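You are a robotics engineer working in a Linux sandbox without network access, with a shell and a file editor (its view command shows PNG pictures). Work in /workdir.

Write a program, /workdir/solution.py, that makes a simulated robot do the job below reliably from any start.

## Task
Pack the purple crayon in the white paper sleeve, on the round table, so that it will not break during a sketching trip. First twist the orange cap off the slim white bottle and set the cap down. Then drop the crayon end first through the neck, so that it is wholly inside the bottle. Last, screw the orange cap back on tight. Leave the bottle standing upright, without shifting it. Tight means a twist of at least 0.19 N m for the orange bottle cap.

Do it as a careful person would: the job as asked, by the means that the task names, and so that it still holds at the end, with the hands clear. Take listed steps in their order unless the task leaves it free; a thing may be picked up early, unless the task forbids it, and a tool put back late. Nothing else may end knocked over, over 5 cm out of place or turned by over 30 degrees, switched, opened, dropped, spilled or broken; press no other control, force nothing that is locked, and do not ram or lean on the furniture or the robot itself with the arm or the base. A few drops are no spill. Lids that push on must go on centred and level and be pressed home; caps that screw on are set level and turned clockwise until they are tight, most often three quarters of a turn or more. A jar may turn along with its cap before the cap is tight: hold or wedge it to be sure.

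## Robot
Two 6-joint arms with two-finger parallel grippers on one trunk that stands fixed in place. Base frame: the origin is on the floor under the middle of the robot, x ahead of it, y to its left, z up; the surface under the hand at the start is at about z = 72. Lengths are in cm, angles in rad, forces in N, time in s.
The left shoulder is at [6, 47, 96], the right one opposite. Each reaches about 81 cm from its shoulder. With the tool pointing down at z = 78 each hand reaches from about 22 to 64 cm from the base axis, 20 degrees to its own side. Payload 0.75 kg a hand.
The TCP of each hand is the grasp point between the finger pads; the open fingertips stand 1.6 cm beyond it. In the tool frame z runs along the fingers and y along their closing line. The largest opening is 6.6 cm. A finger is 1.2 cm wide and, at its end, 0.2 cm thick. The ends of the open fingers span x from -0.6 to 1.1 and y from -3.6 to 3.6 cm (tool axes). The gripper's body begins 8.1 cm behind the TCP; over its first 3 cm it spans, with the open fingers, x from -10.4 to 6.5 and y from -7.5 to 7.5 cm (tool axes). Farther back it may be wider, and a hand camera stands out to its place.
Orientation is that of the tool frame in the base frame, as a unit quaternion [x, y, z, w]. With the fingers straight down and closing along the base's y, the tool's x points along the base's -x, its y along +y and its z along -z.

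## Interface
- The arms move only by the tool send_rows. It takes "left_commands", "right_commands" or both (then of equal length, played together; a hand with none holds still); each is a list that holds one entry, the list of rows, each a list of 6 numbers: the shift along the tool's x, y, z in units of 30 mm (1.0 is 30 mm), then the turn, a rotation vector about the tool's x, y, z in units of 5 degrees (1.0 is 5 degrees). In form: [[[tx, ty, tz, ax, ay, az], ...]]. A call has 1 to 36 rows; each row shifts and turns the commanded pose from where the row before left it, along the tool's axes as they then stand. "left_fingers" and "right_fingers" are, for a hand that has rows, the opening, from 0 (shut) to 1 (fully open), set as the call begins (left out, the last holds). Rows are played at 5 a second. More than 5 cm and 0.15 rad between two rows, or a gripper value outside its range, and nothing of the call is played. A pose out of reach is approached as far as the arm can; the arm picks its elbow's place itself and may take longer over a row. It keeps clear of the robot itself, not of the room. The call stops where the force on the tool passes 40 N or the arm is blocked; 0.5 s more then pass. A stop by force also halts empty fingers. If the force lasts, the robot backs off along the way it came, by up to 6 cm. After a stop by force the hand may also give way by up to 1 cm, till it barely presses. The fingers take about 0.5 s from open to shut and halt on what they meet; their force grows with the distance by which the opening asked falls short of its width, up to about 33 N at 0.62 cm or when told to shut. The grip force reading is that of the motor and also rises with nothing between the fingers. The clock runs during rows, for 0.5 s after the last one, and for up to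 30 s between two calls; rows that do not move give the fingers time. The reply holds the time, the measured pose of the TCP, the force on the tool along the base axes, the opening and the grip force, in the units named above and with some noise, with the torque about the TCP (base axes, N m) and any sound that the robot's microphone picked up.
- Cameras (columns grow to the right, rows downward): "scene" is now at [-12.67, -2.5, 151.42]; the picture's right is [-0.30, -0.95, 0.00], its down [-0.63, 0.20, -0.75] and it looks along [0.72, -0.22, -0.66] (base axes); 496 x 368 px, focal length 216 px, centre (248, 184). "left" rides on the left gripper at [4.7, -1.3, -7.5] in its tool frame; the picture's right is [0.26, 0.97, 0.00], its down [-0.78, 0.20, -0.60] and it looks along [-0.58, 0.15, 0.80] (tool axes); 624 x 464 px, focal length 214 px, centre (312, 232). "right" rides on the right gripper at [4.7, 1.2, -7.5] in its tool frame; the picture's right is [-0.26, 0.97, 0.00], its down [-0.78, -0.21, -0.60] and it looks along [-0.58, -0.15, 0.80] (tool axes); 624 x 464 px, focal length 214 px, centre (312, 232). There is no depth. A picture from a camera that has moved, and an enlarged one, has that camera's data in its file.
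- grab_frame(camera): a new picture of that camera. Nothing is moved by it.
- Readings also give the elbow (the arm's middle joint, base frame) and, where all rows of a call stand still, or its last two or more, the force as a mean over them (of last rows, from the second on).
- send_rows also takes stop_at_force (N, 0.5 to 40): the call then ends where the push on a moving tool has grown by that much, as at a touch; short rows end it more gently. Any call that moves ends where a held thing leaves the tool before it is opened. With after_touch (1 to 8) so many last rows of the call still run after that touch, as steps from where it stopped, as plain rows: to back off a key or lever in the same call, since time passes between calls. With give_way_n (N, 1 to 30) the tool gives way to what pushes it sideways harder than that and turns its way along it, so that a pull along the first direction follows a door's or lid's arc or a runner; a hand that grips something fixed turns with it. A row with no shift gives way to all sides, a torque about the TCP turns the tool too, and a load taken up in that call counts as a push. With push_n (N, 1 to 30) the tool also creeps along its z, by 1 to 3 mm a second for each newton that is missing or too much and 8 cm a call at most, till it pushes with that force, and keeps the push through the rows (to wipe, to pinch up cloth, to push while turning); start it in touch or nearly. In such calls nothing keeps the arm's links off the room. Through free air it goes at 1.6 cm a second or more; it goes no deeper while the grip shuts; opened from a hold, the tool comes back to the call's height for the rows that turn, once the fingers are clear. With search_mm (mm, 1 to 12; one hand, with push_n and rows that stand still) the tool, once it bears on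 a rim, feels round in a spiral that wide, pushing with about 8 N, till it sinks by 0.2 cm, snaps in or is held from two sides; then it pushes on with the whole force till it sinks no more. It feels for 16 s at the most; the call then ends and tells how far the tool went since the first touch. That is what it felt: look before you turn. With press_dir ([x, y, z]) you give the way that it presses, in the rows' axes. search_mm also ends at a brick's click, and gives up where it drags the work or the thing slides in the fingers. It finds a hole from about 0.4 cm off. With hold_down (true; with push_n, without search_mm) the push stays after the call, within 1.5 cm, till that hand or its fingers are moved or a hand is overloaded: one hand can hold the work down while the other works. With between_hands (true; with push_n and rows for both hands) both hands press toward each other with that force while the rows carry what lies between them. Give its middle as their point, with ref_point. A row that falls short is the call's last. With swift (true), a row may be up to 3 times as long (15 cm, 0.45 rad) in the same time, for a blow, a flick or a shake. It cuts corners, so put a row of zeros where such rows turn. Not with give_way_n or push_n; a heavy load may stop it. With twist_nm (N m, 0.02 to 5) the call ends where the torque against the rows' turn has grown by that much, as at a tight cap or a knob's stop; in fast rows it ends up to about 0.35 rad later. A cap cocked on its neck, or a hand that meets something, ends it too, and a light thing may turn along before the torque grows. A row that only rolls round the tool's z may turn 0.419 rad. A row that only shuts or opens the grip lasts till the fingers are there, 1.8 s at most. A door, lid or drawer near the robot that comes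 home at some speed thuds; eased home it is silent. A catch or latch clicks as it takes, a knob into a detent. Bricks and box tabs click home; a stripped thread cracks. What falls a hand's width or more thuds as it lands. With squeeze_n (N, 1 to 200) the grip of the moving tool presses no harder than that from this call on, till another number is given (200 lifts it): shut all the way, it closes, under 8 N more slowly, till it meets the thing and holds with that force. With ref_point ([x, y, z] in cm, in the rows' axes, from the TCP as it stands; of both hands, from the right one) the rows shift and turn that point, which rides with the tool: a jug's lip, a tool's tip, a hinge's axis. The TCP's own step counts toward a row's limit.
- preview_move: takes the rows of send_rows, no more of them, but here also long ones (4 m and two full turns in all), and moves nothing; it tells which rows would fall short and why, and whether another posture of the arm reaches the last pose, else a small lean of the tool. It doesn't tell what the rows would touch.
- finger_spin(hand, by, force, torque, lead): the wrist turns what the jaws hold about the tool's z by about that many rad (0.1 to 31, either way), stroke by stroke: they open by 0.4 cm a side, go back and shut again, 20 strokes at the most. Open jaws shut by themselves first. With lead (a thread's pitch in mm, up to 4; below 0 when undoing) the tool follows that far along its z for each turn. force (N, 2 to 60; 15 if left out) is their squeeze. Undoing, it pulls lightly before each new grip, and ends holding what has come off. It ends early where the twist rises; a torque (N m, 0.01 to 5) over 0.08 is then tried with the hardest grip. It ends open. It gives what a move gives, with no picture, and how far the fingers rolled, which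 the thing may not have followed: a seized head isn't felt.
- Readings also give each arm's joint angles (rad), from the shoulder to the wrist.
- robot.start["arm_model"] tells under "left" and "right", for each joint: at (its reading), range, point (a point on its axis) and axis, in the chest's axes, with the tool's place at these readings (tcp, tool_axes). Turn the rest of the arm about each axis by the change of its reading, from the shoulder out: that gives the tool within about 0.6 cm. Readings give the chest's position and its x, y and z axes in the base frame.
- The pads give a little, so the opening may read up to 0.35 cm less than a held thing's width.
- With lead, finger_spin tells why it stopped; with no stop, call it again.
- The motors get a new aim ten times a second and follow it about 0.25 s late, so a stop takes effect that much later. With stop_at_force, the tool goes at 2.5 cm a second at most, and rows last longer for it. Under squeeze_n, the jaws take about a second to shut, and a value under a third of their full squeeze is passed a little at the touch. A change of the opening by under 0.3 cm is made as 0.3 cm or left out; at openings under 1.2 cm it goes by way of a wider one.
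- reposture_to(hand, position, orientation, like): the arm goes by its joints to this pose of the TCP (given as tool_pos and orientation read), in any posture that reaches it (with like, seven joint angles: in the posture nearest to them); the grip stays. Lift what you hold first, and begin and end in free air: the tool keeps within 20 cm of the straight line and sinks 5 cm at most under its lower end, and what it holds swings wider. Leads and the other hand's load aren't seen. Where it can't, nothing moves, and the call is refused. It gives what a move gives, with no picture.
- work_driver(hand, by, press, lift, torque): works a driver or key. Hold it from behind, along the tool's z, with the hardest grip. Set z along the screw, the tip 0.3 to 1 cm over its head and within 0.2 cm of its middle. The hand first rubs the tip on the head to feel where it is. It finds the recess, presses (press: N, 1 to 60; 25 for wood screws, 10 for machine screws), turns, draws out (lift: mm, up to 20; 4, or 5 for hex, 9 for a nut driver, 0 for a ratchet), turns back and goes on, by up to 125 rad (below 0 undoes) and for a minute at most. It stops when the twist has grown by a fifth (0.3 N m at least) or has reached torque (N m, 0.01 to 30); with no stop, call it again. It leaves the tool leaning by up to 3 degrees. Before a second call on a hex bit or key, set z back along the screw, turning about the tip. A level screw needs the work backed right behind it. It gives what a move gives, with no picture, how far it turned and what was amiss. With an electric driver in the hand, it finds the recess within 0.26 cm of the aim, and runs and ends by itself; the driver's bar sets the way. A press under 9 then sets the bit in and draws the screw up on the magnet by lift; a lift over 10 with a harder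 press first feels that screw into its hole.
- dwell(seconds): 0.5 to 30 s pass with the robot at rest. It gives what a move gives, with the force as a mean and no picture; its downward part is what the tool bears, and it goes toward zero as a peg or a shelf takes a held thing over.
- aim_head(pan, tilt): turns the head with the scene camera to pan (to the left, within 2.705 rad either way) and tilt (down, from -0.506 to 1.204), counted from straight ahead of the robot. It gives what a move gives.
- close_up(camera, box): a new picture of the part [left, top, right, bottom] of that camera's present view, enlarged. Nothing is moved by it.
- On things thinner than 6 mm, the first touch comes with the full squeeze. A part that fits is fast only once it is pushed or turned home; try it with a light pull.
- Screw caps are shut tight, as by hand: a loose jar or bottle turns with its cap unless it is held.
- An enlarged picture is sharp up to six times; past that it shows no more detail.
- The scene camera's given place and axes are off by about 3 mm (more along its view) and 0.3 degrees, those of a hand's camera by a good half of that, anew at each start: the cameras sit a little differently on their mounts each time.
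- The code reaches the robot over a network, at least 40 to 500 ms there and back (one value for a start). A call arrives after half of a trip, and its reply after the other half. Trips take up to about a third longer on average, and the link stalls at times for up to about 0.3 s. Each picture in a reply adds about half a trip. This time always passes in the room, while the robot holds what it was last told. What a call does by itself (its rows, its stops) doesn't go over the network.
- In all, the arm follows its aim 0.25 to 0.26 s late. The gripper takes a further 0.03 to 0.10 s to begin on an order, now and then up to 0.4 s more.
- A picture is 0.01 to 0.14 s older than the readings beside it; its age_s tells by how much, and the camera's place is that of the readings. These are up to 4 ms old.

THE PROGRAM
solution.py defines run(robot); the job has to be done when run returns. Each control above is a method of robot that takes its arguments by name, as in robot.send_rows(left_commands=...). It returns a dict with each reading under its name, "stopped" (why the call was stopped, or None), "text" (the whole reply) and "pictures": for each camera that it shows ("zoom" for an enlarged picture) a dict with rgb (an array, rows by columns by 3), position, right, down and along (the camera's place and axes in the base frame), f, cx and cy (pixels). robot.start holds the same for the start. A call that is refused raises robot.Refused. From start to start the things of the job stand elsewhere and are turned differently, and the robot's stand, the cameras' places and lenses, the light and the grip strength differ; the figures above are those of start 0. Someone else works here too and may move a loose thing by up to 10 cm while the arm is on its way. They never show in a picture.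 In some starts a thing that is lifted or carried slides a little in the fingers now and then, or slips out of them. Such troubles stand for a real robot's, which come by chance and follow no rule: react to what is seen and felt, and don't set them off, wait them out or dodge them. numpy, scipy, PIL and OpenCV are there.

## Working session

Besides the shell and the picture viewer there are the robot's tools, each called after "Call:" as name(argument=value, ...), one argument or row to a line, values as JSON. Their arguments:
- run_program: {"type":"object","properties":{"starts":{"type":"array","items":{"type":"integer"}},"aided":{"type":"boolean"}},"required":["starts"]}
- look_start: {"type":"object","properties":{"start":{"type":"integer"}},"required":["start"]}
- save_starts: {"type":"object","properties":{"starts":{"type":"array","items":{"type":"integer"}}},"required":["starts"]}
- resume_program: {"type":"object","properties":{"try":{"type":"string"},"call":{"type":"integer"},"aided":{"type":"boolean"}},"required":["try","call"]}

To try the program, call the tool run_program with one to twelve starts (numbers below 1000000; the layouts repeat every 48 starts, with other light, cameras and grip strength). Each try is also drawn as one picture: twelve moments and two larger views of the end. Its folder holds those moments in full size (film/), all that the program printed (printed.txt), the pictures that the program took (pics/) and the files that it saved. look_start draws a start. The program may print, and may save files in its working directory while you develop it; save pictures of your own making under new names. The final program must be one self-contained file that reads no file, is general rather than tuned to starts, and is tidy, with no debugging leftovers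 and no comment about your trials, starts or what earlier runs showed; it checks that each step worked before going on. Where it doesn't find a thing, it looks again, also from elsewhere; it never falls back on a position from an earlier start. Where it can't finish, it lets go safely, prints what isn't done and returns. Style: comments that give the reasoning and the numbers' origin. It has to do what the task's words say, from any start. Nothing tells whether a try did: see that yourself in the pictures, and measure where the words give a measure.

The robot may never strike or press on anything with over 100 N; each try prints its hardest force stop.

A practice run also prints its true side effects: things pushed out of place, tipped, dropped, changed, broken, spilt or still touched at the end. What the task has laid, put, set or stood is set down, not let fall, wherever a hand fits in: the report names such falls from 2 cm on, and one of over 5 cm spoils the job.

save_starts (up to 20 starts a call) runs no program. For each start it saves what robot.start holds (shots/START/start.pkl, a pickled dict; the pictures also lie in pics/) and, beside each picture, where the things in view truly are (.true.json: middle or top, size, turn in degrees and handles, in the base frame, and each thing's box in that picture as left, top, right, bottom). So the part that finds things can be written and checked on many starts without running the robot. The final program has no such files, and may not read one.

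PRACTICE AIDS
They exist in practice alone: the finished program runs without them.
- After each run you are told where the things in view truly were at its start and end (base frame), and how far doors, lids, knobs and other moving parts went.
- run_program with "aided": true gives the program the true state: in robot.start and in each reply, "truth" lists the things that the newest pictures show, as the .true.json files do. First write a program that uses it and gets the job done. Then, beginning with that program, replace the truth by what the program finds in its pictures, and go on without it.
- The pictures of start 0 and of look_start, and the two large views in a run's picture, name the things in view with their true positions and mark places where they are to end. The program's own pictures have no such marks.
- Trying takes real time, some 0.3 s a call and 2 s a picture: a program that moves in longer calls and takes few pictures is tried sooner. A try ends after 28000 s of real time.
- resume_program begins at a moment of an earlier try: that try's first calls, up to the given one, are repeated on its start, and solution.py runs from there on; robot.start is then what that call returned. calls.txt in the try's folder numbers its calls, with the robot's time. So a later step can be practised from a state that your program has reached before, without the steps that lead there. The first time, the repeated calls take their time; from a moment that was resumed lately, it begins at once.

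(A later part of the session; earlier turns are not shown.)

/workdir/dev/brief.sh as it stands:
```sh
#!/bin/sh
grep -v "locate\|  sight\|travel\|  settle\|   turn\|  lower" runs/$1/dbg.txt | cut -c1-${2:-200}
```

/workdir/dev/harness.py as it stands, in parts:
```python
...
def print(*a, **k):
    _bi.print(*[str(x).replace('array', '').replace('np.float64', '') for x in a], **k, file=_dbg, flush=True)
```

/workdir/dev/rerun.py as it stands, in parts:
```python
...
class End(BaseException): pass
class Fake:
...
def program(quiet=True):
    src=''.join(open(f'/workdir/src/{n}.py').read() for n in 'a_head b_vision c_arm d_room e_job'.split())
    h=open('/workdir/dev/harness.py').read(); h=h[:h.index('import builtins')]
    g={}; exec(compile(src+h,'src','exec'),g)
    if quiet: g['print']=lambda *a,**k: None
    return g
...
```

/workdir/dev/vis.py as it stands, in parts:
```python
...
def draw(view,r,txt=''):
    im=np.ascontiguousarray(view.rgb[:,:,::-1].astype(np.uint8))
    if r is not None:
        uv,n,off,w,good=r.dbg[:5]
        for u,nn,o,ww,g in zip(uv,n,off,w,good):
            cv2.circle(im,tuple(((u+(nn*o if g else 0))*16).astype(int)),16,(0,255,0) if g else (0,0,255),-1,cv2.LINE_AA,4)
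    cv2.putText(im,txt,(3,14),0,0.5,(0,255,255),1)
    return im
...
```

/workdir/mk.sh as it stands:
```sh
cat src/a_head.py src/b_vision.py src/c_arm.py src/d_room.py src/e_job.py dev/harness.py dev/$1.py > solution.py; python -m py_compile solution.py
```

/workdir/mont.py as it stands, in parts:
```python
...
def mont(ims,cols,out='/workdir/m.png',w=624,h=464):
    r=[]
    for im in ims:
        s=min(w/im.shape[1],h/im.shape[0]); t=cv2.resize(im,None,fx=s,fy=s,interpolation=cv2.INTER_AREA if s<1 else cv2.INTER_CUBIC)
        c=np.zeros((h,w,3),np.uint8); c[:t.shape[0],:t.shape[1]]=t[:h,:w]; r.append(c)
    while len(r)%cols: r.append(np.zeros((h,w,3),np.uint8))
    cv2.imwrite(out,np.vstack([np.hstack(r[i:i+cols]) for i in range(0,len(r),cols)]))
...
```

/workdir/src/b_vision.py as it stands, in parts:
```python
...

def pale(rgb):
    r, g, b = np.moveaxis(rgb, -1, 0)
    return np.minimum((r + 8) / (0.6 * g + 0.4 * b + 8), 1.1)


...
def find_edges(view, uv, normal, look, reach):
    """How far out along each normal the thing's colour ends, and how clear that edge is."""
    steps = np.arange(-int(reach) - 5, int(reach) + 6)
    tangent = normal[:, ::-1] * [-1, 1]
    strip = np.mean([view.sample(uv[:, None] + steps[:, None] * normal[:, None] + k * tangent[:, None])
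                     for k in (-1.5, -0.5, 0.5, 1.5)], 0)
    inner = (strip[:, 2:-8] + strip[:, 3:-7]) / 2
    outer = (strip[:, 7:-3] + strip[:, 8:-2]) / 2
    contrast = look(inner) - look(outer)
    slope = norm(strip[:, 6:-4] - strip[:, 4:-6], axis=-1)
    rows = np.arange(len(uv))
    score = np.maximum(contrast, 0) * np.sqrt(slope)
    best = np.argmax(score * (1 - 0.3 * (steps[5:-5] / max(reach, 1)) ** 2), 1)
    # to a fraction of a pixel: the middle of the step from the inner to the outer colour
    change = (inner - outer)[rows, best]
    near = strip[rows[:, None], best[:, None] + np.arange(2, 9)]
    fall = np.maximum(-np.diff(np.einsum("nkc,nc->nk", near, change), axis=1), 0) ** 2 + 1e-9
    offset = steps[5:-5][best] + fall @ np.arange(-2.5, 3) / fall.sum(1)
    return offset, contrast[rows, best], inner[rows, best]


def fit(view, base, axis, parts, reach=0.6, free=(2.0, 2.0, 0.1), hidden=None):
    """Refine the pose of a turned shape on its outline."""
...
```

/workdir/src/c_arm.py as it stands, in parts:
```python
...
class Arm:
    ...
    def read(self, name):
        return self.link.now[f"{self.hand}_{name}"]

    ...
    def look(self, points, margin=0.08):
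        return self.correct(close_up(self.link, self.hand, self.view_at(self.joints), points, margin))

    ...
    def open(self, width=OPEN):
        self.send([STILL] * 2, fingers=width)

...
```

```bash
cd /workdir && sh dev/brief.sh 025_start9 230 | sed -n '/== done take/,$p'
```

```text
== done take the cap off
grasp left 0.125 22 1 15.995088235709844
    sink [ 0.1  -0.05  0.06] [2.2, -2.7, -0.7]
    sink [ 0.16 -0.05  0.45] [-11.6, 12.0, 2.7]
    sink [ 0.26 -0.16  0.81] [-7.5, 9.6, 8.7]
#96 crayon left t 134.1 pos [33.64  6.98 73.25] F [-3.5, 4.1, 5.7] M [0.15, 0.06, -0.19] w 0.74 9.2 q [0.84, 0.831, 0.0, 1.449, 0.389, 0.981, 1.075]
   truth [('empty ', [39.0, -15.7, 79.5], 90.0, 0), ('crayon', [31.7, 6.9, 72.4], -150.0, 34)]
  watch (([0.18, 0.08, 0.13]), ([0.37, 0.74]))
    held [0.45 0.24 0.03] [1.   0.2  0.55]
  in hand [[-3.07, 0.0, -0.25], [5.47, 0.0, 3.17]] -> [[-2.72, -0.0, 0.31], [5.79, -0.0, 3.39]] mid [ 0.06 -0.15  9.14]
   truth [('empty ', [39.0, -15.7, 79.5], 90.0, 0), ('orange', [45.4, -29.2, 73.2], -171.0, 0), ('crayon', [38.8, -16.0, 96.4], -170.0, 89)]
  watch (([0.18, 0.09, 0.14]), ([0.44, 0.88]))
    held [ 0.   -0.24 -0.03] [0.81 0.55 0.7 ]
  in hand [[-2.72, -0.0, 0.31], [5.79, -0.0, 3.39]] -> [[-2.59, -0.0, 0.21], [5.84, 0.0, 3.4]] mid [-0.09 -0.04  5.9 ]
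   truth [('empty ', [39.0, -15.7, 79.5], 90.0, 0), ('orange', [45.4, -29.2, 73.2], -171.0, 0), ('crayon', [38.8, -15.8, 93.2], -58.0, 90)]
  watch (([0.16, 0.07, 0.15]), ([0.4 , 0.84]))
    held [-0.15  0.12  0.  ] [0.   0.66 0.85]
  in hand [[-2.59, -0.0, 0.21], [5.84, 0.0, 3.4]] -> [[-2.81, 0.0, 0.16], [5.79, 0.0, 3.35]] mid [-0.04  0.07  1.42]
   truth [('empty ', [39.0, -15.7, 79.5], 90.0, 0), ('orange', [45.4, -29.2, 73.2], -171.0, 0), ('crayon', [38.8, -15.7, 88.6], 126.0, 90)]
  #109 send_rows None ['heard: thud']
    inside [0.75 0.92 0.83 0.85 0.79]
== done drop the crayon in
#130 cap picked right t 182.7 pos [ 45.76 -29.7   74.11] F [-1.7, -0.4, -0.8] M [0.09, -0.07, 0.0] w 2.96 32.5 q [0.424, 0.665, 0.0, 1.728, -0.014, 0.768, -0.801]
   truth [('empty ', [39.0, -15.7, 79.5], 90.0, 0), ('orange', [45.5, -29.2, 73.4], -170.0, 2), ('crayon', [39.4, -15.8, 77.0], -177.0, 85)]
    sink [0.15 0.09 0.45] [-4.4, 0.2, 7.9]
    sink [0.23 0.12 0.78] [-7.6, -4.2, 16.8]
#148 hold left t 215.0 pos [ 39.53 -16.25  81.59] F [-7.5, 16.6, 7.7] M [0.41, 0.22, -0.03] w 2.65 33.2 q [1.108, 1.072, 0.0, 1.241, -0.052, -0.616, 0.012]
   truth [('empty ', [39.2, -15.6, 79.6], 89.0, 1), ('orange', [38.1, -33.7, 73.2], -56.0, 0), ('crayon', [39.5, -15.6, 77.1], -149.0, 85)]
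#155 cap picked right t 224.2 pos [ 38.28 -34.13  74.05] F [0.7, -0.6, -0.1] M [-0.16, 0.32, -0.04] w 2.96 32.9 q [0.393, 0.496, 0.0, 2.1, -0.014, 0.567, -2.803]
   truth [('empty ', [39.2, -15.7, 79.7], 89.0, 1), ('orange', [38.2, -33.7, 73.3], -56.0, 1), ('crayon', [39.6, -15.7, 77.2], -147.0, 85)]
recap: the camera does not show cap and bottle
    sink [0.07 0.   0.35] [-2.8, -0.3, 9.1]
    sink [0.12 0.   0.7 ] [-5.5, -3.0, 17.8]
#182 cap picked right t 263.6 pos [ 38.65 -34.11  74.2 ] F [-0.7, -0.8, -0.2] M [-0.06, -0.03, 0.04] w 3.0 33.0 q [0.389, 0.497, 0.0, 2.089, -0.014, 0.572, 1.599]
   truth [('empty ', [39.1, -15.7, 79.5], 89.0, 0), ('orange', [38.5, -33.6, 73.3], -56.0, 1), ('crayon', [39.3, -15.5, 77.0], -106.0, 89)]
    sink [ 0.11 -0.08  0.58] [-4.7, -2.2, 10.7]
#199 hold left t 295.7 pos [ 39.65 -16.37  81.57] F [-5.0, 14.4, 7.2] M [0.48, 0.13, -0.05] w 2.65 32.9 q [1.108, 1.077, 0.0, 1.23, -0.051, -0.614, 0.01]
   truth [('empty ', [39.3, -15.7, 79.8], 88.0, 2), ('orange', [45.5, -29.4, 73.2], -163.0, 0), ('crayon', [39.4, -15.5, 77.3], -101.0, 89)]
#206 cap picked right t 305.1 pos [ 45.86 -29.92  74.16] F [-1.4, -0.8, 0.2] M [0.01, 0.1, -0.02] w 2.96 33.1 q [0.419, 0.663, 0.0, 1.73, -0.016, 0.768, -2.798]
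   truth [('empty ', [39.3, -15.8, 79.9], 88.0, 2), ('orange', [45.5, -29.5, 73.3], -163.0, 1), ('crayon', [39.4, -15.6, 77.3], -101.0, 89)]
recap: the camera does not show cap and bottle
    sink [0.14 0.01 0.32] [-4.4, -1.8, 3.7]
    sink [0.19 0.02 0.71] [-6.6, -3.6, 10.9]
#233 cap picked right t 345.1 pos [ 46.09 -29.87  74.12] F [3.8, 1.7, -0.4] M [-0.12, 0.32, 0.02] w 2.92 32.8 q [0.419, 0.668, 0.0, 1.719, -0.017, 0.771, 2.801]
   truth [('empty ', [39.2, -16.0, 79.5], 88.0, 0), ('orange', [45.7, -29.5, 73.3], -163.0, 1), ('crayon', [38.9, -15.8, 77.0], -45.0, 95)]
    sink [0.24 0.11 0.55] [-6.0, -2.3, 11.6]
#249 hold left t 377.0 pos [ 39.7  -16.51  81.33] F [-8.2, 14.1, 5.8] M [0.08, 0.08, 0.01] w 2.65 32.2 q [1.108, 1.084, 0.0, 1.218, -0.052, -0.602, 0.016]
   truth [('empty ', [39.3, -15.8, 79.6], 90.0, 1), ('orange', [38.1, -34.0, 73.2], 156.0, 0), ('crayon', [39.6, -15.7, 77.0], -127.0, 87)]
#256 cap picked right t 386.4 pos [ 38.36 -34.4   74.13] F [-2.2, -1.5, -0.1] M [-0.02, -0.1, 0.04] w 2.92 32.7 q [0.386, 0.492, 0.0, 2.103, -0.016, 0.564, -2.805]
   truth [('empty ', [39.3, -15.9, 79.7], 90.0, 1), ('orange', [38.1, -34.0, 73.3], 156.0, 1), ('crayon', [39.7, -15.8, 77.2], -125.0, 87)]
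recap: the camera does not show cap and bottle
    sink [-0.05 -0.08  0.34] [-1.9, 0.3, 12.4]
    sink [ 0.04 -0.07  0.72] [-11.3, -5.0, 16.7]
#283 cap picked right t 425.9 pos [ 38.51 -34.46  74.2 ] F [-2.4, -1.3, 0.5] M [0.19, -0.28, -0.02] w 2.96 33.2 q [0.384, 0.492, 0.0, 2.098, -0.019, 0.569, 1.611]
   truth [('empty ', [39.3, -16.1, 79.5], 90.0, 0), ('orange', [38.3, -34.0, 73.3], 156.0, 2), ('crayon', [38.9, -16.1, 77.0], -22.0, 96)]
    sink [0.16 0.08 0.62] [-1.7, -1.1, 6.2]
#300 hold left t 457.5 pos [ 39.77 -16.73  81.62] F [-7.2, 15.3, 7.9] M [0.42, 0.21, 0.02] w 2.65 33.0 q [1.108, 1.086, 0.0, 1.206, -0.058, -0.597, 0.017]
   truth [('empty ', [39.4, -16.1, 79.6], 90.0, 1), ('orange', [45.6, -29.6, 73.2], 53.0, 0), ('crayon', [39.8, -16.0, 77.1], -144.0, 85)]
#307 cap picked right t 466.8 pos [ 45.98 -30.14  74.15] F [5.8, 2.5, 0.5] M [-0.12, 0.32, -0.05] w 2.92 33.3 q [0.414, 0.663, 0.0, 1.728, -0.019, 0.768, -2.796]
   truth [('empty ', [39.5, -16.2, 79.8], 90.0, 1), ('orange', [45.6, -29.7, 73.3], 53.0, 1), ('crayon', [39.8, -16.1, 77.2], -140.0, 86)]
recap: the camera does not show cap and bottle
    sink [ 0.   -0.03  0.33] [-9.4, -3.9, 4.1]
    sink [0.05 0.   0.68] [-10.8, -4.9, 11.1]
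#334 cap picked right t 506.5 pos [ 45.96 -30.12  74.24] F [-5.0, -2.3, -0.7] M [-0.04, 0.02, -0.02] w 2.96 32.8 q [0.414, 0.663, 0.0, 1.724, -0.016, 0.777, 2.402]
   truth [('empty ', [39.4, -16.3, 79.5], 90.0, 0), ('orange', [45.7, -29.6, 73.3], 53.0, 1), ('crayon', [39.2, -16.0, 77.0], -54.0, 94)]
    sink [ 0.21 -0.04  0.64] [-5.5, -3.0, 14.8]
#350 hold left t 537.3 pos [ 39.93 -16.88  81.49] F [-6.6, 14.7, 7.1] M [0.36, 0.08, -0.06] w 2.65 33.5 q [1.107, 1.094, 0.0, 1.189, -0.059, -0.586, 0.017]
   truth [('empty ', [39.5, -16.2, 79.6], 90.0, 1), ('orange', [38.5, -34.4, 73.2], -12.0, 0), ('crayon', [39.7, -15.9, 77.0], -112.0, 88)]
#357 cap picked right t 546.8 pos [ 38.64 -34.88  74.02] F [-0.3, 1.0, -0.3] M [-0.1, 0.29, 0.01] w 3.0 32.2 q [0.37, 0.497, 0.0, 2.096, -0.016, 0.567, -2.801]
   truth [('empty ', [39.6, -16.3, 79.7], 90.0, 1), ('orange', [38.5, -34.5, 73.3], -12.0, 1), ('crayon', [39.7, -16.1, 77.2], -111.0, 88)]
recap: the camera does not show cap and bottle
    sink [0.15 0.12 0.34] [-3.0, 0.7, 9.0]
    sink [0.22 0.11 0.7 ] [-11.3, -3.5, 15.1]
#384 hold right t 590.3 pos [ 39.85 -16.94  81.44] F [-4.5, -3.6, 7.8] M [-0.29, 0.3, -0.06] w 2.81 32.6 q [0.738, 0.532, 0.0, 2.368, -0.019, -0.876, -0.024]
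   truth [('empty ', [39.5, -16.3, 79.7], 90.0, 1), ('orange', [38.7, -34.3, 73.2], -13.0, 0), ('crayon', [39.3, -16.1, 77.2], -54.0, 94)]
    sink [0.09 0.09 0.21] [-3.6, -1.2, 1.8]
    sink [0.26 0.21 0.61] [-2.5, -3.4, 4.2]
#390 carried right t 598.0 pos [ 39.71 -15.99  81.24] F [-2.5, -3.4, 4.2] M [-0.1, 0.14, 0.0] w 2.81 32.3 q [0.756, 0.559, 0.0, 2.351, -0.021, -0.904, -0.024]
   truth [('empty ', [39.3, -15.3, 79.5], 91.0, 1), ('orange', [38.7, -34.3, 73.2], -13.0, 0), ('crayon', [39.1, -15.1, 77.0], -67.0, 92)]
   truth [('empty ', [39.3, -15.4, 79.5], 91.0, 0), ('orange', [38.7, -34.3, 73.2], -13.0, 0), ('crayon', [39.0, -15.3, 77.0], -44.0, 94)]
Not done: screw the cap on tight
```

View /workdir/runs/025_start9/film.png

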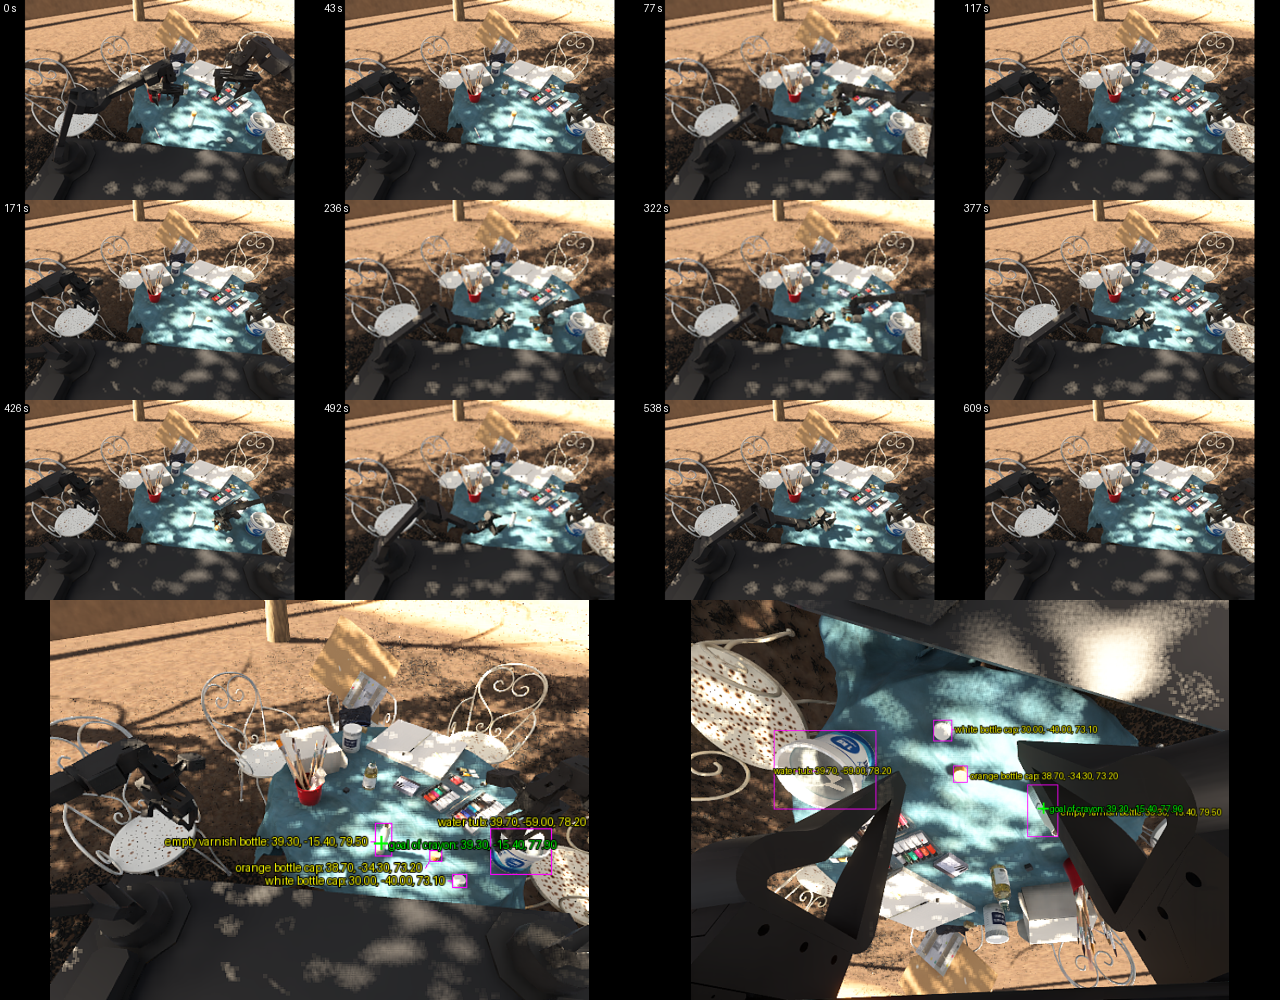

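```bash
cd /workdir/dev && cat > an23.py <<'E'
from rerun import *
# all fits made with the hand cameras (or all, with -a), drawn
args=[a for a in sys.argv[1:] if '_' in a]; lo,hi=[int(a) for a in sys.argv[1:] if a.isdigit()] or (0,9999)
ims=[]
for run in args:
    g=program(); fit=g['fit']; rb=Fake(run)
    def fit2(view,base,axis,parts,*a,**k):
        r=fit(view,base,axis,parts,*a,**k); n=len(rb.log)-1
        if lo<=n<=hi and (hasattr(view,'given') or '-a' in sys.argv):
            ims.append(draw(view,r,f'{run} #{n} {r and r.share.round(2)}')); print(run,n,r and (r.share,r.base-base))
        if n>hi: raise End('enough')
        return r
    g['fit']=fit2
    try: g['run'](rb)
    except End as e: print(e)
mont(ims,3,w=624,h=464)
E
python an23.py 025_start9 150 212
```

```text
025_start9 151 (array([0.96]), array([-1.18,  0.34,  0.19]))
025_start9 153 (array([0.84]), array([-0.29,  0.55,  0.17]))
025_start9 160 (array([0.8]), array([0.15, 0.05, 0.02]))
025_start9 160 (array([0.36, 0.18]), array([ 0.25, -0.08, -0.03]))
025_start9 178 (array([0.97]), array([ 0.27, -1.05,  0.22]))
025_start9 178 (array([0.96]), array([0.02, 1.95, 0.21]))
025_start9 180 (array([0.85]), array([ 0.48, -0.8 ,  0.22]))
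025_start9 180 (array([0.85]), array([-0.27,  2.2 ,  0.21]))
025_start9 202 (array([0.69]), array([-1.22,  0.38,  0.23]))
025_start9 204 (array([0.75]), array([-0.28,  0.51,  0.13]))
025_start9 211 (array([0.9]), array([0.07, 0.04, 0.01]))
025_start9 211 (array([0.37, 0.24]), array([ 0.24, -0.22,  0.01]))
enough
```

View /workdir/m.png

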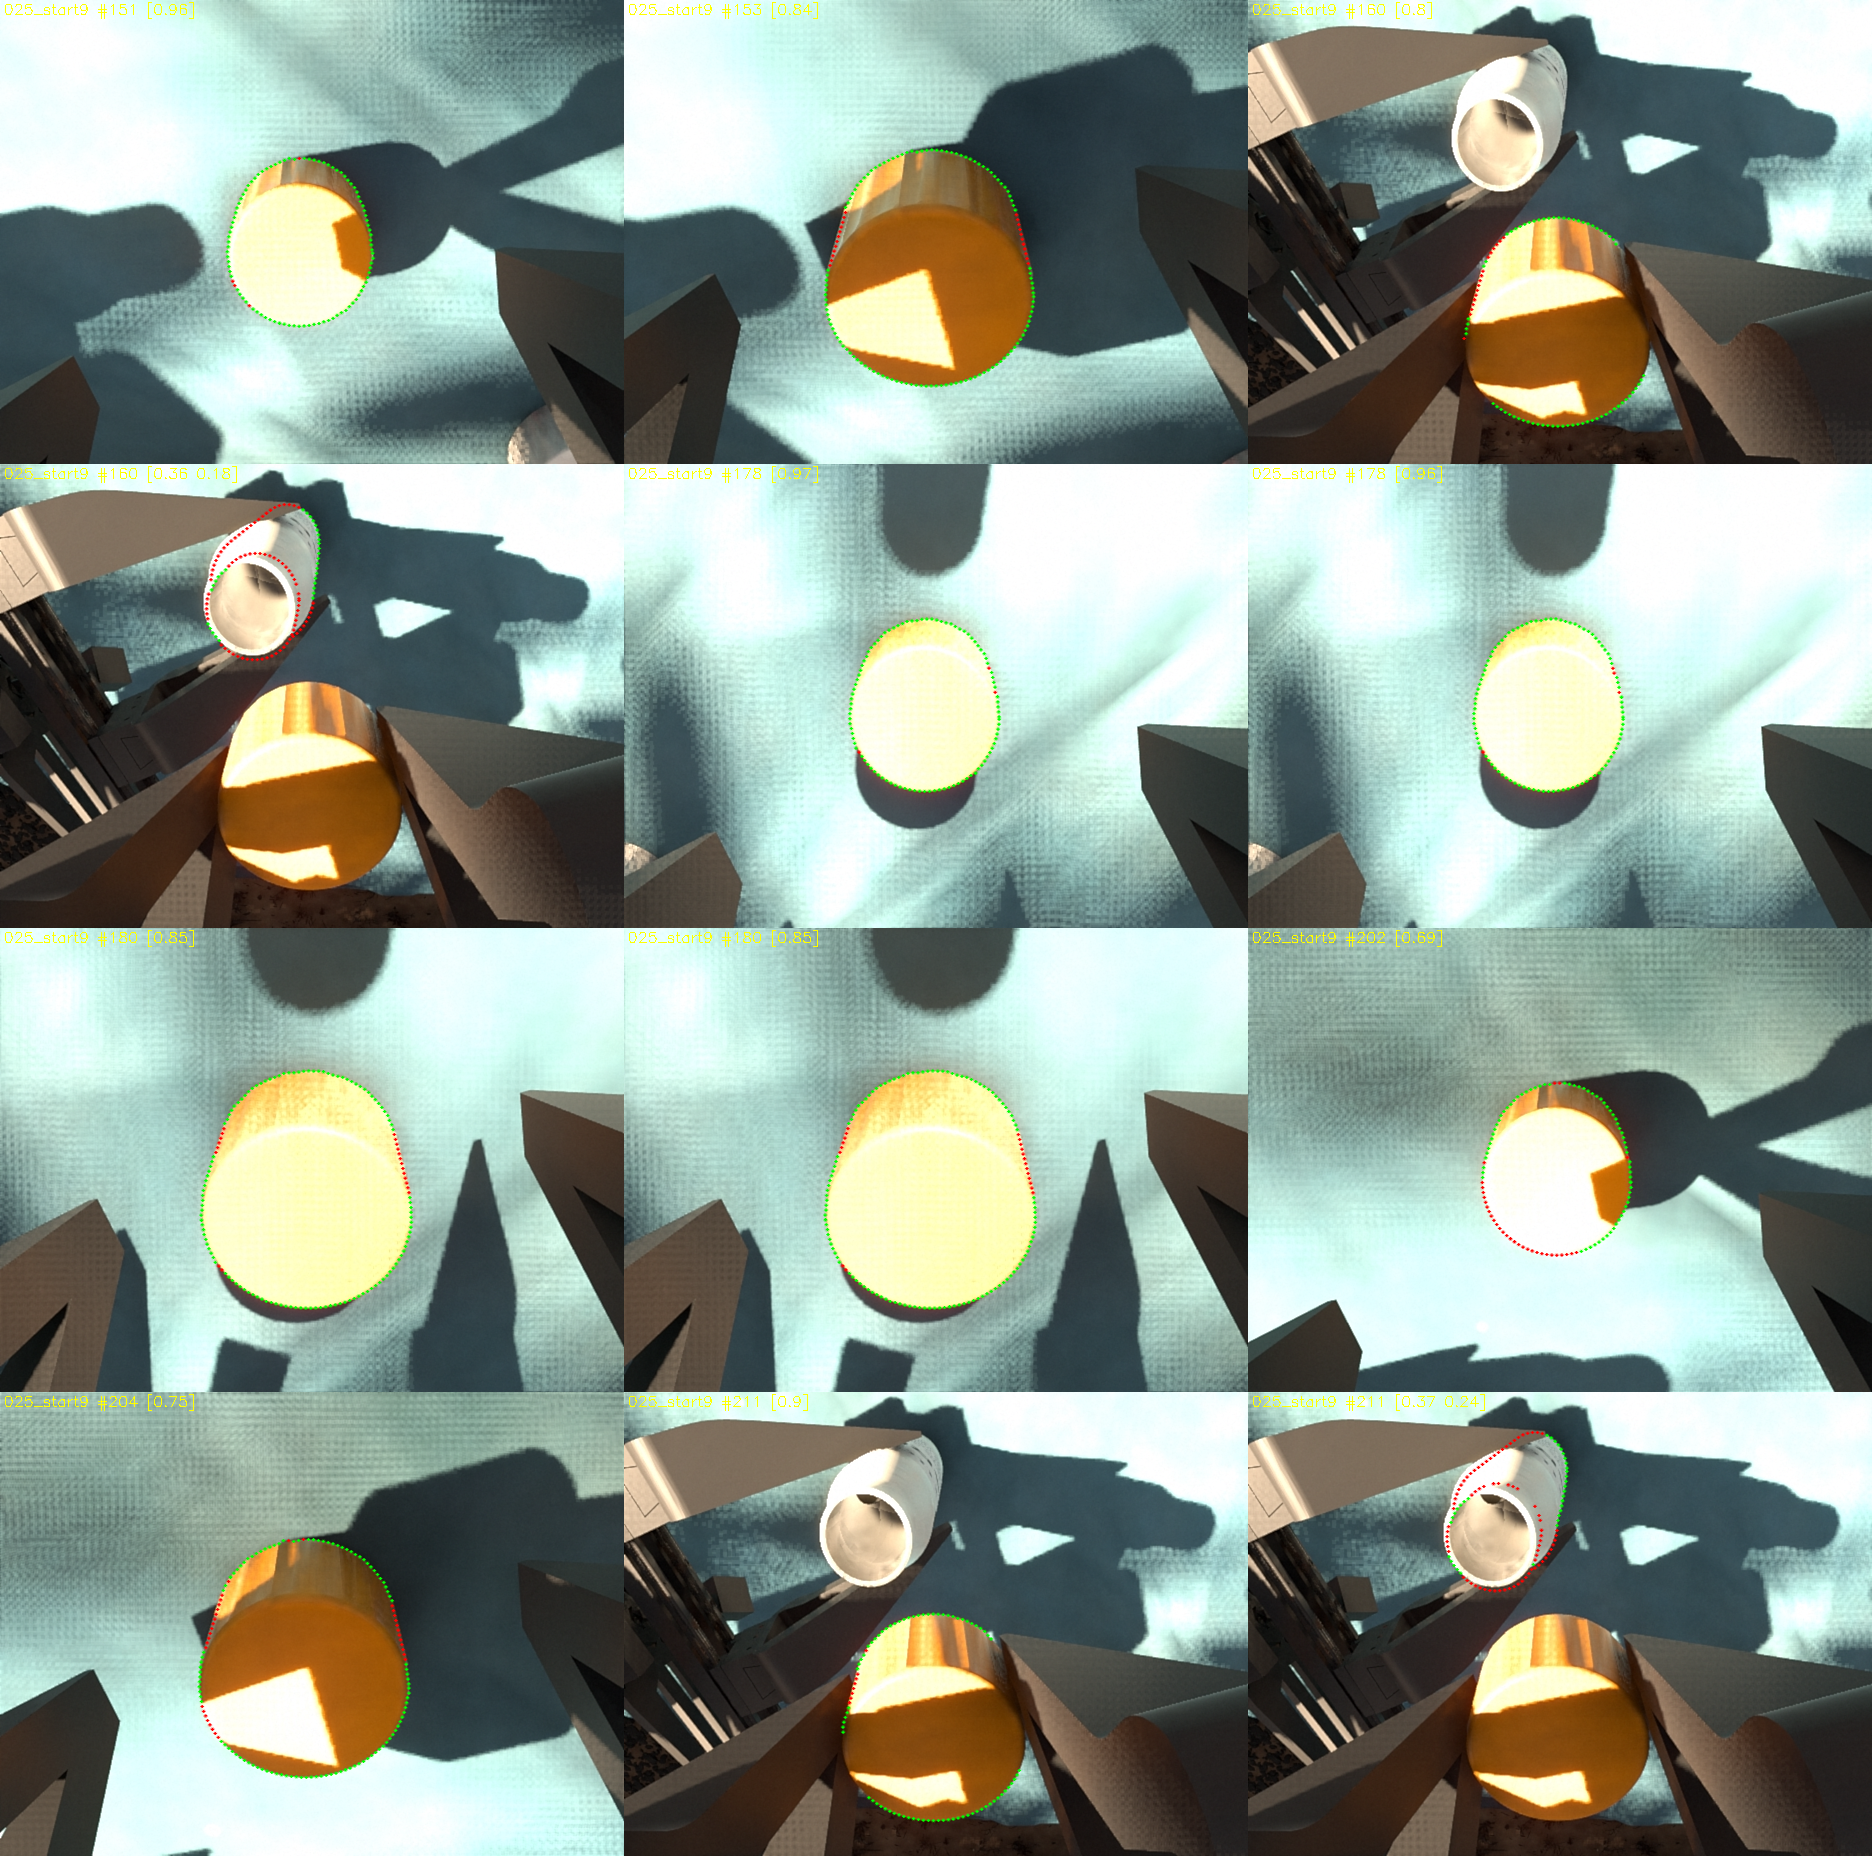

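```bash
cd /workdir && python - <<'E'
s=open('src/b_vision.py').read()
s=s.replace('''    contrast = look(inner) - look(outer)
''','''    contrast = look(inner) - look(outer)
    if look is pale and LENIENT:
        # against the fingers or burnt-out cloth, white stands out by its brightness alone
        step = np.abs(np.log((inner.mean(-1) + 8) / (outer.mean(-1) + 8)))
        contrast = np.maximum(contrast, np.minimum(0.25 * step, 0.13) * (pale(inner) > 0.92))
''')
s=s.replace("def pale(rgb):","LENIENT = False\n\n\ndef pale(rgb):")
open('src/b_vision.py','w').write(s)
E
cd dev && cat > an24.py <<'E'
from rerun import *
import inspect
for run in sys.argv[1:]:
    g=program(); fit=g['fit']; rb=Fake(run)
    def fit2(view,base,axis,parts,*a,**k):
        r=fit(view,base,axis,parts,*a,**k); n=len(rb.log)-1
        if any(l is g['pale'] for _,l in parts):
            g['LENIENT']=True; q=fit(view,base,axis,parts,*a,**k); g['LENIENT']=False
            who=[f.function for f in inspect.stack()[1:3] ]
            if r and q: print(run[4:],n,who[0],'hand' if hasattr(view,'given') else 'scene',len(parts),r.share.round(2),q.share.round(2),'d base',(q.base-r.base).round(2),'d top',(q.base+q.axis*(9 if len(parts)==3 else 15)-r.base-r.axis*(9 if len(parts)==3 else 15)).round(2))
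        return r
    g['fit']=fit2
    try: g['run'](rb)
    except End as e: print(e)
E
python an24.py 025_start9 > /tmp/a9.txt & python an24.py 025_start0 > /tmp/a0.txt; wait; head -62 /tmp/a9.txt; grep seat /tmp/a9.txt; grep -v "locate scene" /tmp/a0.txt
```

```text
start9 4 locate scene 2 [0.76 0.7 ] [0.76 0.7 ] d base [-0. -0.  0.] d top [0. 0. 0.]
start9 7 locate scene 3 [0.85 0.98 0.71] [0.71 1.   0.71] d base [0.01 0.   0.  ] d top [ 0.03 -0.04 -0.22]
start9 7 locate scene 3 [0.17 1.   0.5 ] [0.25 1.   0.5 ] d base [ 0.01  0.01 -0.  ] d top [ 0.02 -0.   -0.05]
start9 9 sight hand 2 [0.87 0.6 ] [0.9  0.78] d base [-0.   -0.01  0.03] d top [-0.01 -0.01  0.03]
start9 11 sight hand 2 [0.83 0.54] [0.84 0.73] d base [ 0.08 -0.   -0.17] d top [ 0.12  0.   -0.17]
start9 13 sight hand 2 [0.7  0.58] [0.7  0.64] d base [ 0. -0.  0.] d top [-0. -0.  0.]
start9 15 sight hand 2 [0.69 0.61] [0.69 0.65] d base [-0. -0.  0.] d top [-0. -0.  0.]
start9 17 sight hand 2 [0.86 0.77] [0.85 0.87] d base [ 0.   -0.01  0.02] d top [-0.   -0.02  0.02]
start9 19 sight hand 2 [0.91 0.58] [0.91 0.67] d base [ 0.   -0.01  0.01] d top [-0.01 -0.01  0.01]
start9 22 locate scene 2 [0.98 0.81] [0.98 0.81] d base [-0. -0. -0.] d top [-0. -0.  0.]
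start9 22 locate scene 2 [0.98 0.81] [0.98 0.81] d base [-0.  0.  0.] d top [ 0. -0.  0.]
start9 24 sight hand 2 [1.   0.99] [1.   0.99] d base [-0.  0.  0.] d top [-0.  0.  0.]
start9 26 sight hand 2 [1.   0.96] [1.   0.96] d base [0. 0. 0.] d top [0. 0. 0.]
start9 28 sight hand 2 [0.93 0.64] [0.93 0.64] d base [-0. -0.  0.] d top [0. 0. 0.]
start9 30 sight hand 2 [0.83 0.62] [0.83 0.62] d base [0. 0. 0.] d top [-0. -0.  0.]
start9 32 sight hand 2 [1.   0.89] [0.98 0.89] d base [ 0.   -0.   -0.01] d top [ 0.01 -0.01 -0.01]
start9 34 sight hand 2 [0.58 0.98] [0.61 0.98] d base [ 0. -0. -0.] d top [ 0.  0. -0.]
start9 37 locate scene 2 [0.98 0.83] [0.98 0.83] d base [-0.  0.  0.] d top [ 0. -0.  0.]
start9 39 locate scene 3 [0.75 0.98 0.57] [0.67 1.   0.71] d base [-0.  0. -0.] d top [-0.02  0.05  0.26]
start9 39 locate scene 3 [0.36 0.95 0.5 ] [0.09 1.   0.43] d base [ 0.07  0.04 -0.  ] d top [ 0.08  0.02 -0.12]
start9 42 locate scene 2 [0.98 0.84] [0.98 0.84] d base [-0.  0.  0.] d top [0. 0. 0.]
start9 49 see hand 2 [0.74 0.21] [0.89 0.1 ] d base [-1.72  0.16 -0.01] d top [-0.04  0.01  0.  ]
start9 51 see hand 2 [0.83 0.27] [0.85 0.53] d base [-0.    0.04  0.  ] d top [-0.  0.  0.]
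start9 82 locate scene 2 [0.   0.79] [0.   0.79] d base [0. 0. 0.] d top [0. 0. 0.]
start9 82 locate scene 2 [0.27 0.  ] [0.25 0.  ] d base [ 0. -0. -0.] d top [ 0. -0. -0.]
start9 82 locate scene 2 [0.85 0.54] [0.84 0.73] d base [-0. -0. -0.] d top [-0. -0. -0.]
start9 82 locate scene 2 [0.63 0.7 ] [0.53 0.19] d base [-1.    0.33 -0.  ] d top [-1.13  0.36  0.  ]
start9 83 locate scene 2 [0.02 0.84] [0.02 0.83] d base [ 0.  0. -0.] d top [0. 0. 0.]
start9 83 locate scene 2 [0.27 0.  ] [0.27 0.  ] d base [0. 0. 0.] d top [ 0. -0.  0.]
start9 83 locate scene 2 [0.84 0.65] [0.84 0.68] d base [-0.  0.  0.] d top [0. 0. 0.]
start9 83 locate scene 2 [0.57 0.31] [0.53 0.35] d base [-0.54  0.19 -0.  ] d top [-0.62  0.18  0.  ]
start9 86 locate scene 3 [0.85 1.   0.57] [0.92 1.   0.67] d base [ 0. -0. -0.] d top [-0.    0.01  0.05]
start9 86 locate scene 3 [0.36 0.86 0.33] [0.08 0.84 0.38] d base [ 0.01  0.   -0.  ] d top [ 0.01 -0.01 -0.06]
start9 88 locate hand 3 [0.7  0.96 1.  ] [0.7  0.94 0.9 ] d base [ 0.03  0.02 -0.04] d top [0.03 0.01 0.09]
start9 88 locate hand 3 [0.32 0.95 0.38] [0.18 0.99 0.69] d base [ 0.15  0.09 -0.  ] d top [0.15 0.09 0.01]
start9 90 locate hand 3 [0.74 0.91 1.  ] [0.71 1.   0.91] d base [ 0.01  0.   -0.01] d top [0.01 0.   0.02]
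start9 90 locate hand 3 [0.39 0.91 0.07] [0.35 0.96 0.13] d base [-0.01 -0.   -0.03] d top [-0.01 -0.   -0.06]
start9 103 watch hand 2 [0.37 0.74] [0.48 0.83] d base [-0.    0.01 -0.  ] d top [ 0.  0. -0.]
start9 103 locate_held hand 3 [1.   0.2  0.55] [0.86 0.9  0.6 ] d base [-0.03 -0.04 -0.  ] d top [-0.15 -0.13 -0.  ]
start9 106 watch hand 2 [0.44 0.88] [0.54 0.83] d base [ 0. -0.  0.] d top [-0. -0.  0.]
start9 106 locate_held hand 3 [0.81 0.55 0.7 ] [0.75 0.91 0.7 ] d base [-0.02 -0.01  0.01] d top [-0.01 -0.01  0.01]
start9 108 watch hand 2 [0.4  0.84] [0.6  0.61] d base [ 0.   -0.01  0.  ] d top [-0.01 -0.    0.  ]
start9 108 locate_held hand 3 [0.   0.66 0.85] [0.   0.97 0.81] d base [-0.02 -0.01  0.01] d top [-0.03 -0.02  0.01]
start9 115 locate scene 2 [0.02 0.83] [0.   0.83] d base [-0.  0.  0.] d top [ 0.07 -0.02  0.  ]
start9 115 locate scene 2 [0.36 0.  ] [0.36 0.  ] d base [0. 0. 0.] d top [ 0. -0.  0.]
start9 115 locate scene 2 [0.84 0.85] [0.84 0.77] d base [ 0.  0. -0.] d top [-0.  0. -0.]
start9 115 locate scene 2 [0.64 0.48] [0.51 0.29] d base [-0.9   0.29 -0.  ] d top [-1.02  0.32  0.  ]
start9 120 locate scene 2 [0.02 0.84] [0.02 0.85] d base [-0.  0.  0.] d top [ 0.02 -0.01  0.  ]
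start9 120 locate scene 2 [0.27 0.  ] [0.3 0. ] d base [-0.   -0.01 -0.  ] d top [ 0.  0. -0.]
start9 120 locate scene 2 [0.85 0.68] [0.85 0.86] d base [-0. -0. -0.] d top [ 0. -0.  0.]
start9 120 locate scene 2 [0.59 0.35] [0.53 0.25] d base [-0.5   0.17 -0.  ] d top [-0.56  0.17  0.  ]
start9 144 locate scene 2 [0.   0.88] [0.   0.97] d base [ 0.03 -0.02 -0.  ] d top [-0.75  0.23 -0.02]
start9 144 locate scene 2 [0.19 0.62] [0.19 0.68] d base [-0.  0.  0.] d top [-0. -0. -0.]
start9 144 locate scene 2 [0.88 0.77] [0.94 0.62] d base [-0.   -0.01  0.  ] d top [-0. -0. -0.]
start9 144 locate scene 2 [0.57 0.21] [0.63 0.32] d base [-0.08  0.03 -0.  ] d top [-0.09  0.02  0.  ]
start9 160 seat_cap hand 2 [0.36 0.18] [0.82 0.75] d base [ 0.   -0.01  0.21] d top [0.17 0.04 0.21]
start9 174 locate scene 2 [0.   0.92] [0.   0.94] d base [-0. -0.  0.] d top [-0.01  0.   -0.  ]
start9 174 locate scene 2 [0.12 0.66] [0.12 0.67] d base [-0.  0.  0.] d top [-0. -0. -0.]
start9 174 locate scene 2 [0.94 0.76] [0.96 0.64] d base [-0. -0.  0.] d top [-0. -0. -0.]
start9 174 locate scene 2 [0.71 0.5 ] [0.58 0.17] d base [-1.27  0.42 -0.  ] d top [-1.47  0.48  0.  ]
start9 195 locate scene 2 [0.02 0.86] [0.02 0.84] d base [ 0. -0. -0.] d top [-0.01  0.01 -0.  ]
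start9 195 locate scene 2 [0.09 0.03] [0.09 0.03] d base [0. 0. 0.] d top [-0. -0.  0.]
start9 160 seat_cap hand 2 [0.36 0.18] [0.82 0.75] d base [ 0.   -0.01  0.21] d top [0.17 0.04 0.21]
start9 211 seat_cap hand 2 [0.37 0.24] [0.8  0.81] d base [0.02 0.   0.25] d top [0.18 0.04 0.25]
start9 261 seat_cap hand 2 [0.32 0.12] [0.82 0.68] d base [ 0.01 -0.01  0.21] d top [0.44 0.2  0.21]
start9 312 seat_cap hand 2 [0.38 0.22] [0.78 0.55] d base [0.02 0.01 0.24] d top [0.16 0.05 0.24]
start9 362 seat_cap hand 2 [0.33 0.18] [0.81 0.58] d base [-0.13 -0.07  0.18] d top [0.36 0.19 0.18]
start0 9 sight hand 2 [0.96 0.99] [0.96 0.99] d base [0. 0. 0.] d top [-0.  0.  0.]
start0 11 sight hand 2 [0.78 1.  ] [0.8 1. ] d base [-0.  0.  0.] d top [-0. -0.  0.]
start0 13 sight hand 2 [0.75 0.57] [0.75 0.57] d base [0. 0. 0.] d top [-0. -0. -0.]
start0 15 sight hand 2 [0.87 0.58] [0.87 0.58] d base [-0.  0. -0.] d top [ 0.  0. -0.]
start0 17 sight hand 2 [0.84 0.91] [0.84 0.91] d base [-0. -0.  0.] d top [-0. -0.  0.]
start0 19 sight hand 2 [0.79 0.95] [0.79 0.95] d base [ 0.  0. -0.] d top [ 0.  0. -0.]
start0 44 sight hand 2 [1.   0.95] [1.   0.99] d base [-0.    0.01  0.01] d top [-0.01  0.01  0.01]
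start0 46 sight hand 2 [1. 1.] [1. 1.] d base [-0.  0.  0.] d top [-0.    0.01  0.  ]
start0 48 sight hand 2 [0.88 0.73] [0.88 0.72] d base [0. 0. 0.] d top [-0.  0.  0.]
start0 50 sight hand 2 [0.81 0.78] [0.81 0.77] d base [0. 0. 0.] d top [-0.  0.  0.]
start0 52 sight hand 2 [1.   0.82] [1.   0.98] d base [-0.02  0.02  0.04] d top [-0.05  0.03  0.04]
start0 54 sight hand 2 [0.92 0.88] [0.9  0.98] d base [-0.01  0.02  0.02] d top [-0.02  0.04  0.02]
start0 69 see hand 2 [0.73 0.27] [0.93 0.47] d base [-0.68 -0.18 -0.05] d top [-0.02 -0.01 -0.03]
start0 71 see hand 2 [0.82 0.56] [0.82 0.57] d base [-0.  0. -0.] d top [-0. -0. -0.]
start0 108 locate hand 3 [0.7  0.93 0.6 ] [0.67 0.98 0.6 ] d base [-0.   -0.01 -0.01] d top [-0.01 -0.    0.03]
start0 108 locate hand 3 [0.17 0.94 0.  ] [0.04 0.78 0.23] d base [ 0.74  0.28 -0.1 ] d top [ 0.74  0.28 -0.2 ]
start0 110 locate hand 3 [0.   0.69 0.22] [0.   0.69 0.29] d base [0.01 0.03 0.03] d top [ 0.03 -0.03  0.11]
start0 110 locate hand 3 [0.54 1.   0.  ] [0.5 1.  0. ] d base [ 0.02 -0.    0.02] d top [0.01 0.03 0.11]
start0 118 locate hand 3 [0.61 0.94 0.3 ] [0.61 0.99 0.6 ] d base [ 0.02  0.   -0.02] d top [ 0.02  0.   -0.09]
start0 118 locate hand 3 [0.3  0.87 0.  ] [0.17 0.87 0.08] d base [0.16 0.07 0.06] d top [0.17 0.08 0.12]
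start0 120 locate hand 3 [0.59 0.92 0.64] [0.59 0.98 0.64] d base [ 0.   -0.01  0.02] d top [ 0. -0. -0.]
start0 120 locate hand 3 [0.04 0.88 0.27] [0.08 0.96 0.27] d base [ 0.1   0.04 -0.02] d top [ 0.1   0.03 -0.08]
start0 133 watch hand 2 [1.   0.73] [1.  0.7] d base [-0.  0.  0.] d top [0. 0. 0.]
start0 133 locate_held hand 3 [0.64 0.03 1.  ] [0.71 0.38 0.67] d base [-0.   -0.02  0.06] d top [-0.05 -0.05  0.06]
start0 136 watch hand 2 [1.   0.59] [1.   0.79] d base [ 0.  0. -0.] d top [ 0.  0. -0.]
start0 136 locate_held hand 3 [0.93 0.34 0.9 ] [1.   0.72 1.  ] d base [-0.    0.01 -0.  ] d top [ 0.    0.01 -0.  ]
start0 138 watch hand 2 [0.99 0.53] [0.99 0.6 ] d base [ 0. -0.  0.] d top [0. 0. 0.]
start0 138 locate_held hand 3 [0.   0.48 0.75] [0.   0.92 1.  ] d base [-0.03  0.03 -0.  ] d top [ 0.09 -0.11 -0.  ]
start0 189 seat_cap hand 2 [0.74 0.4 ] [0.81 0.52] d base [-0.01 -0.01  0.02] d top [ 0.   -0.    0.02]
start0 191 seat_cap hand 2 [0.77 0.  ] [0.8 0. ] d base [-0.    0.   -0.01] d top [-0.04  0.   -0.01]
```

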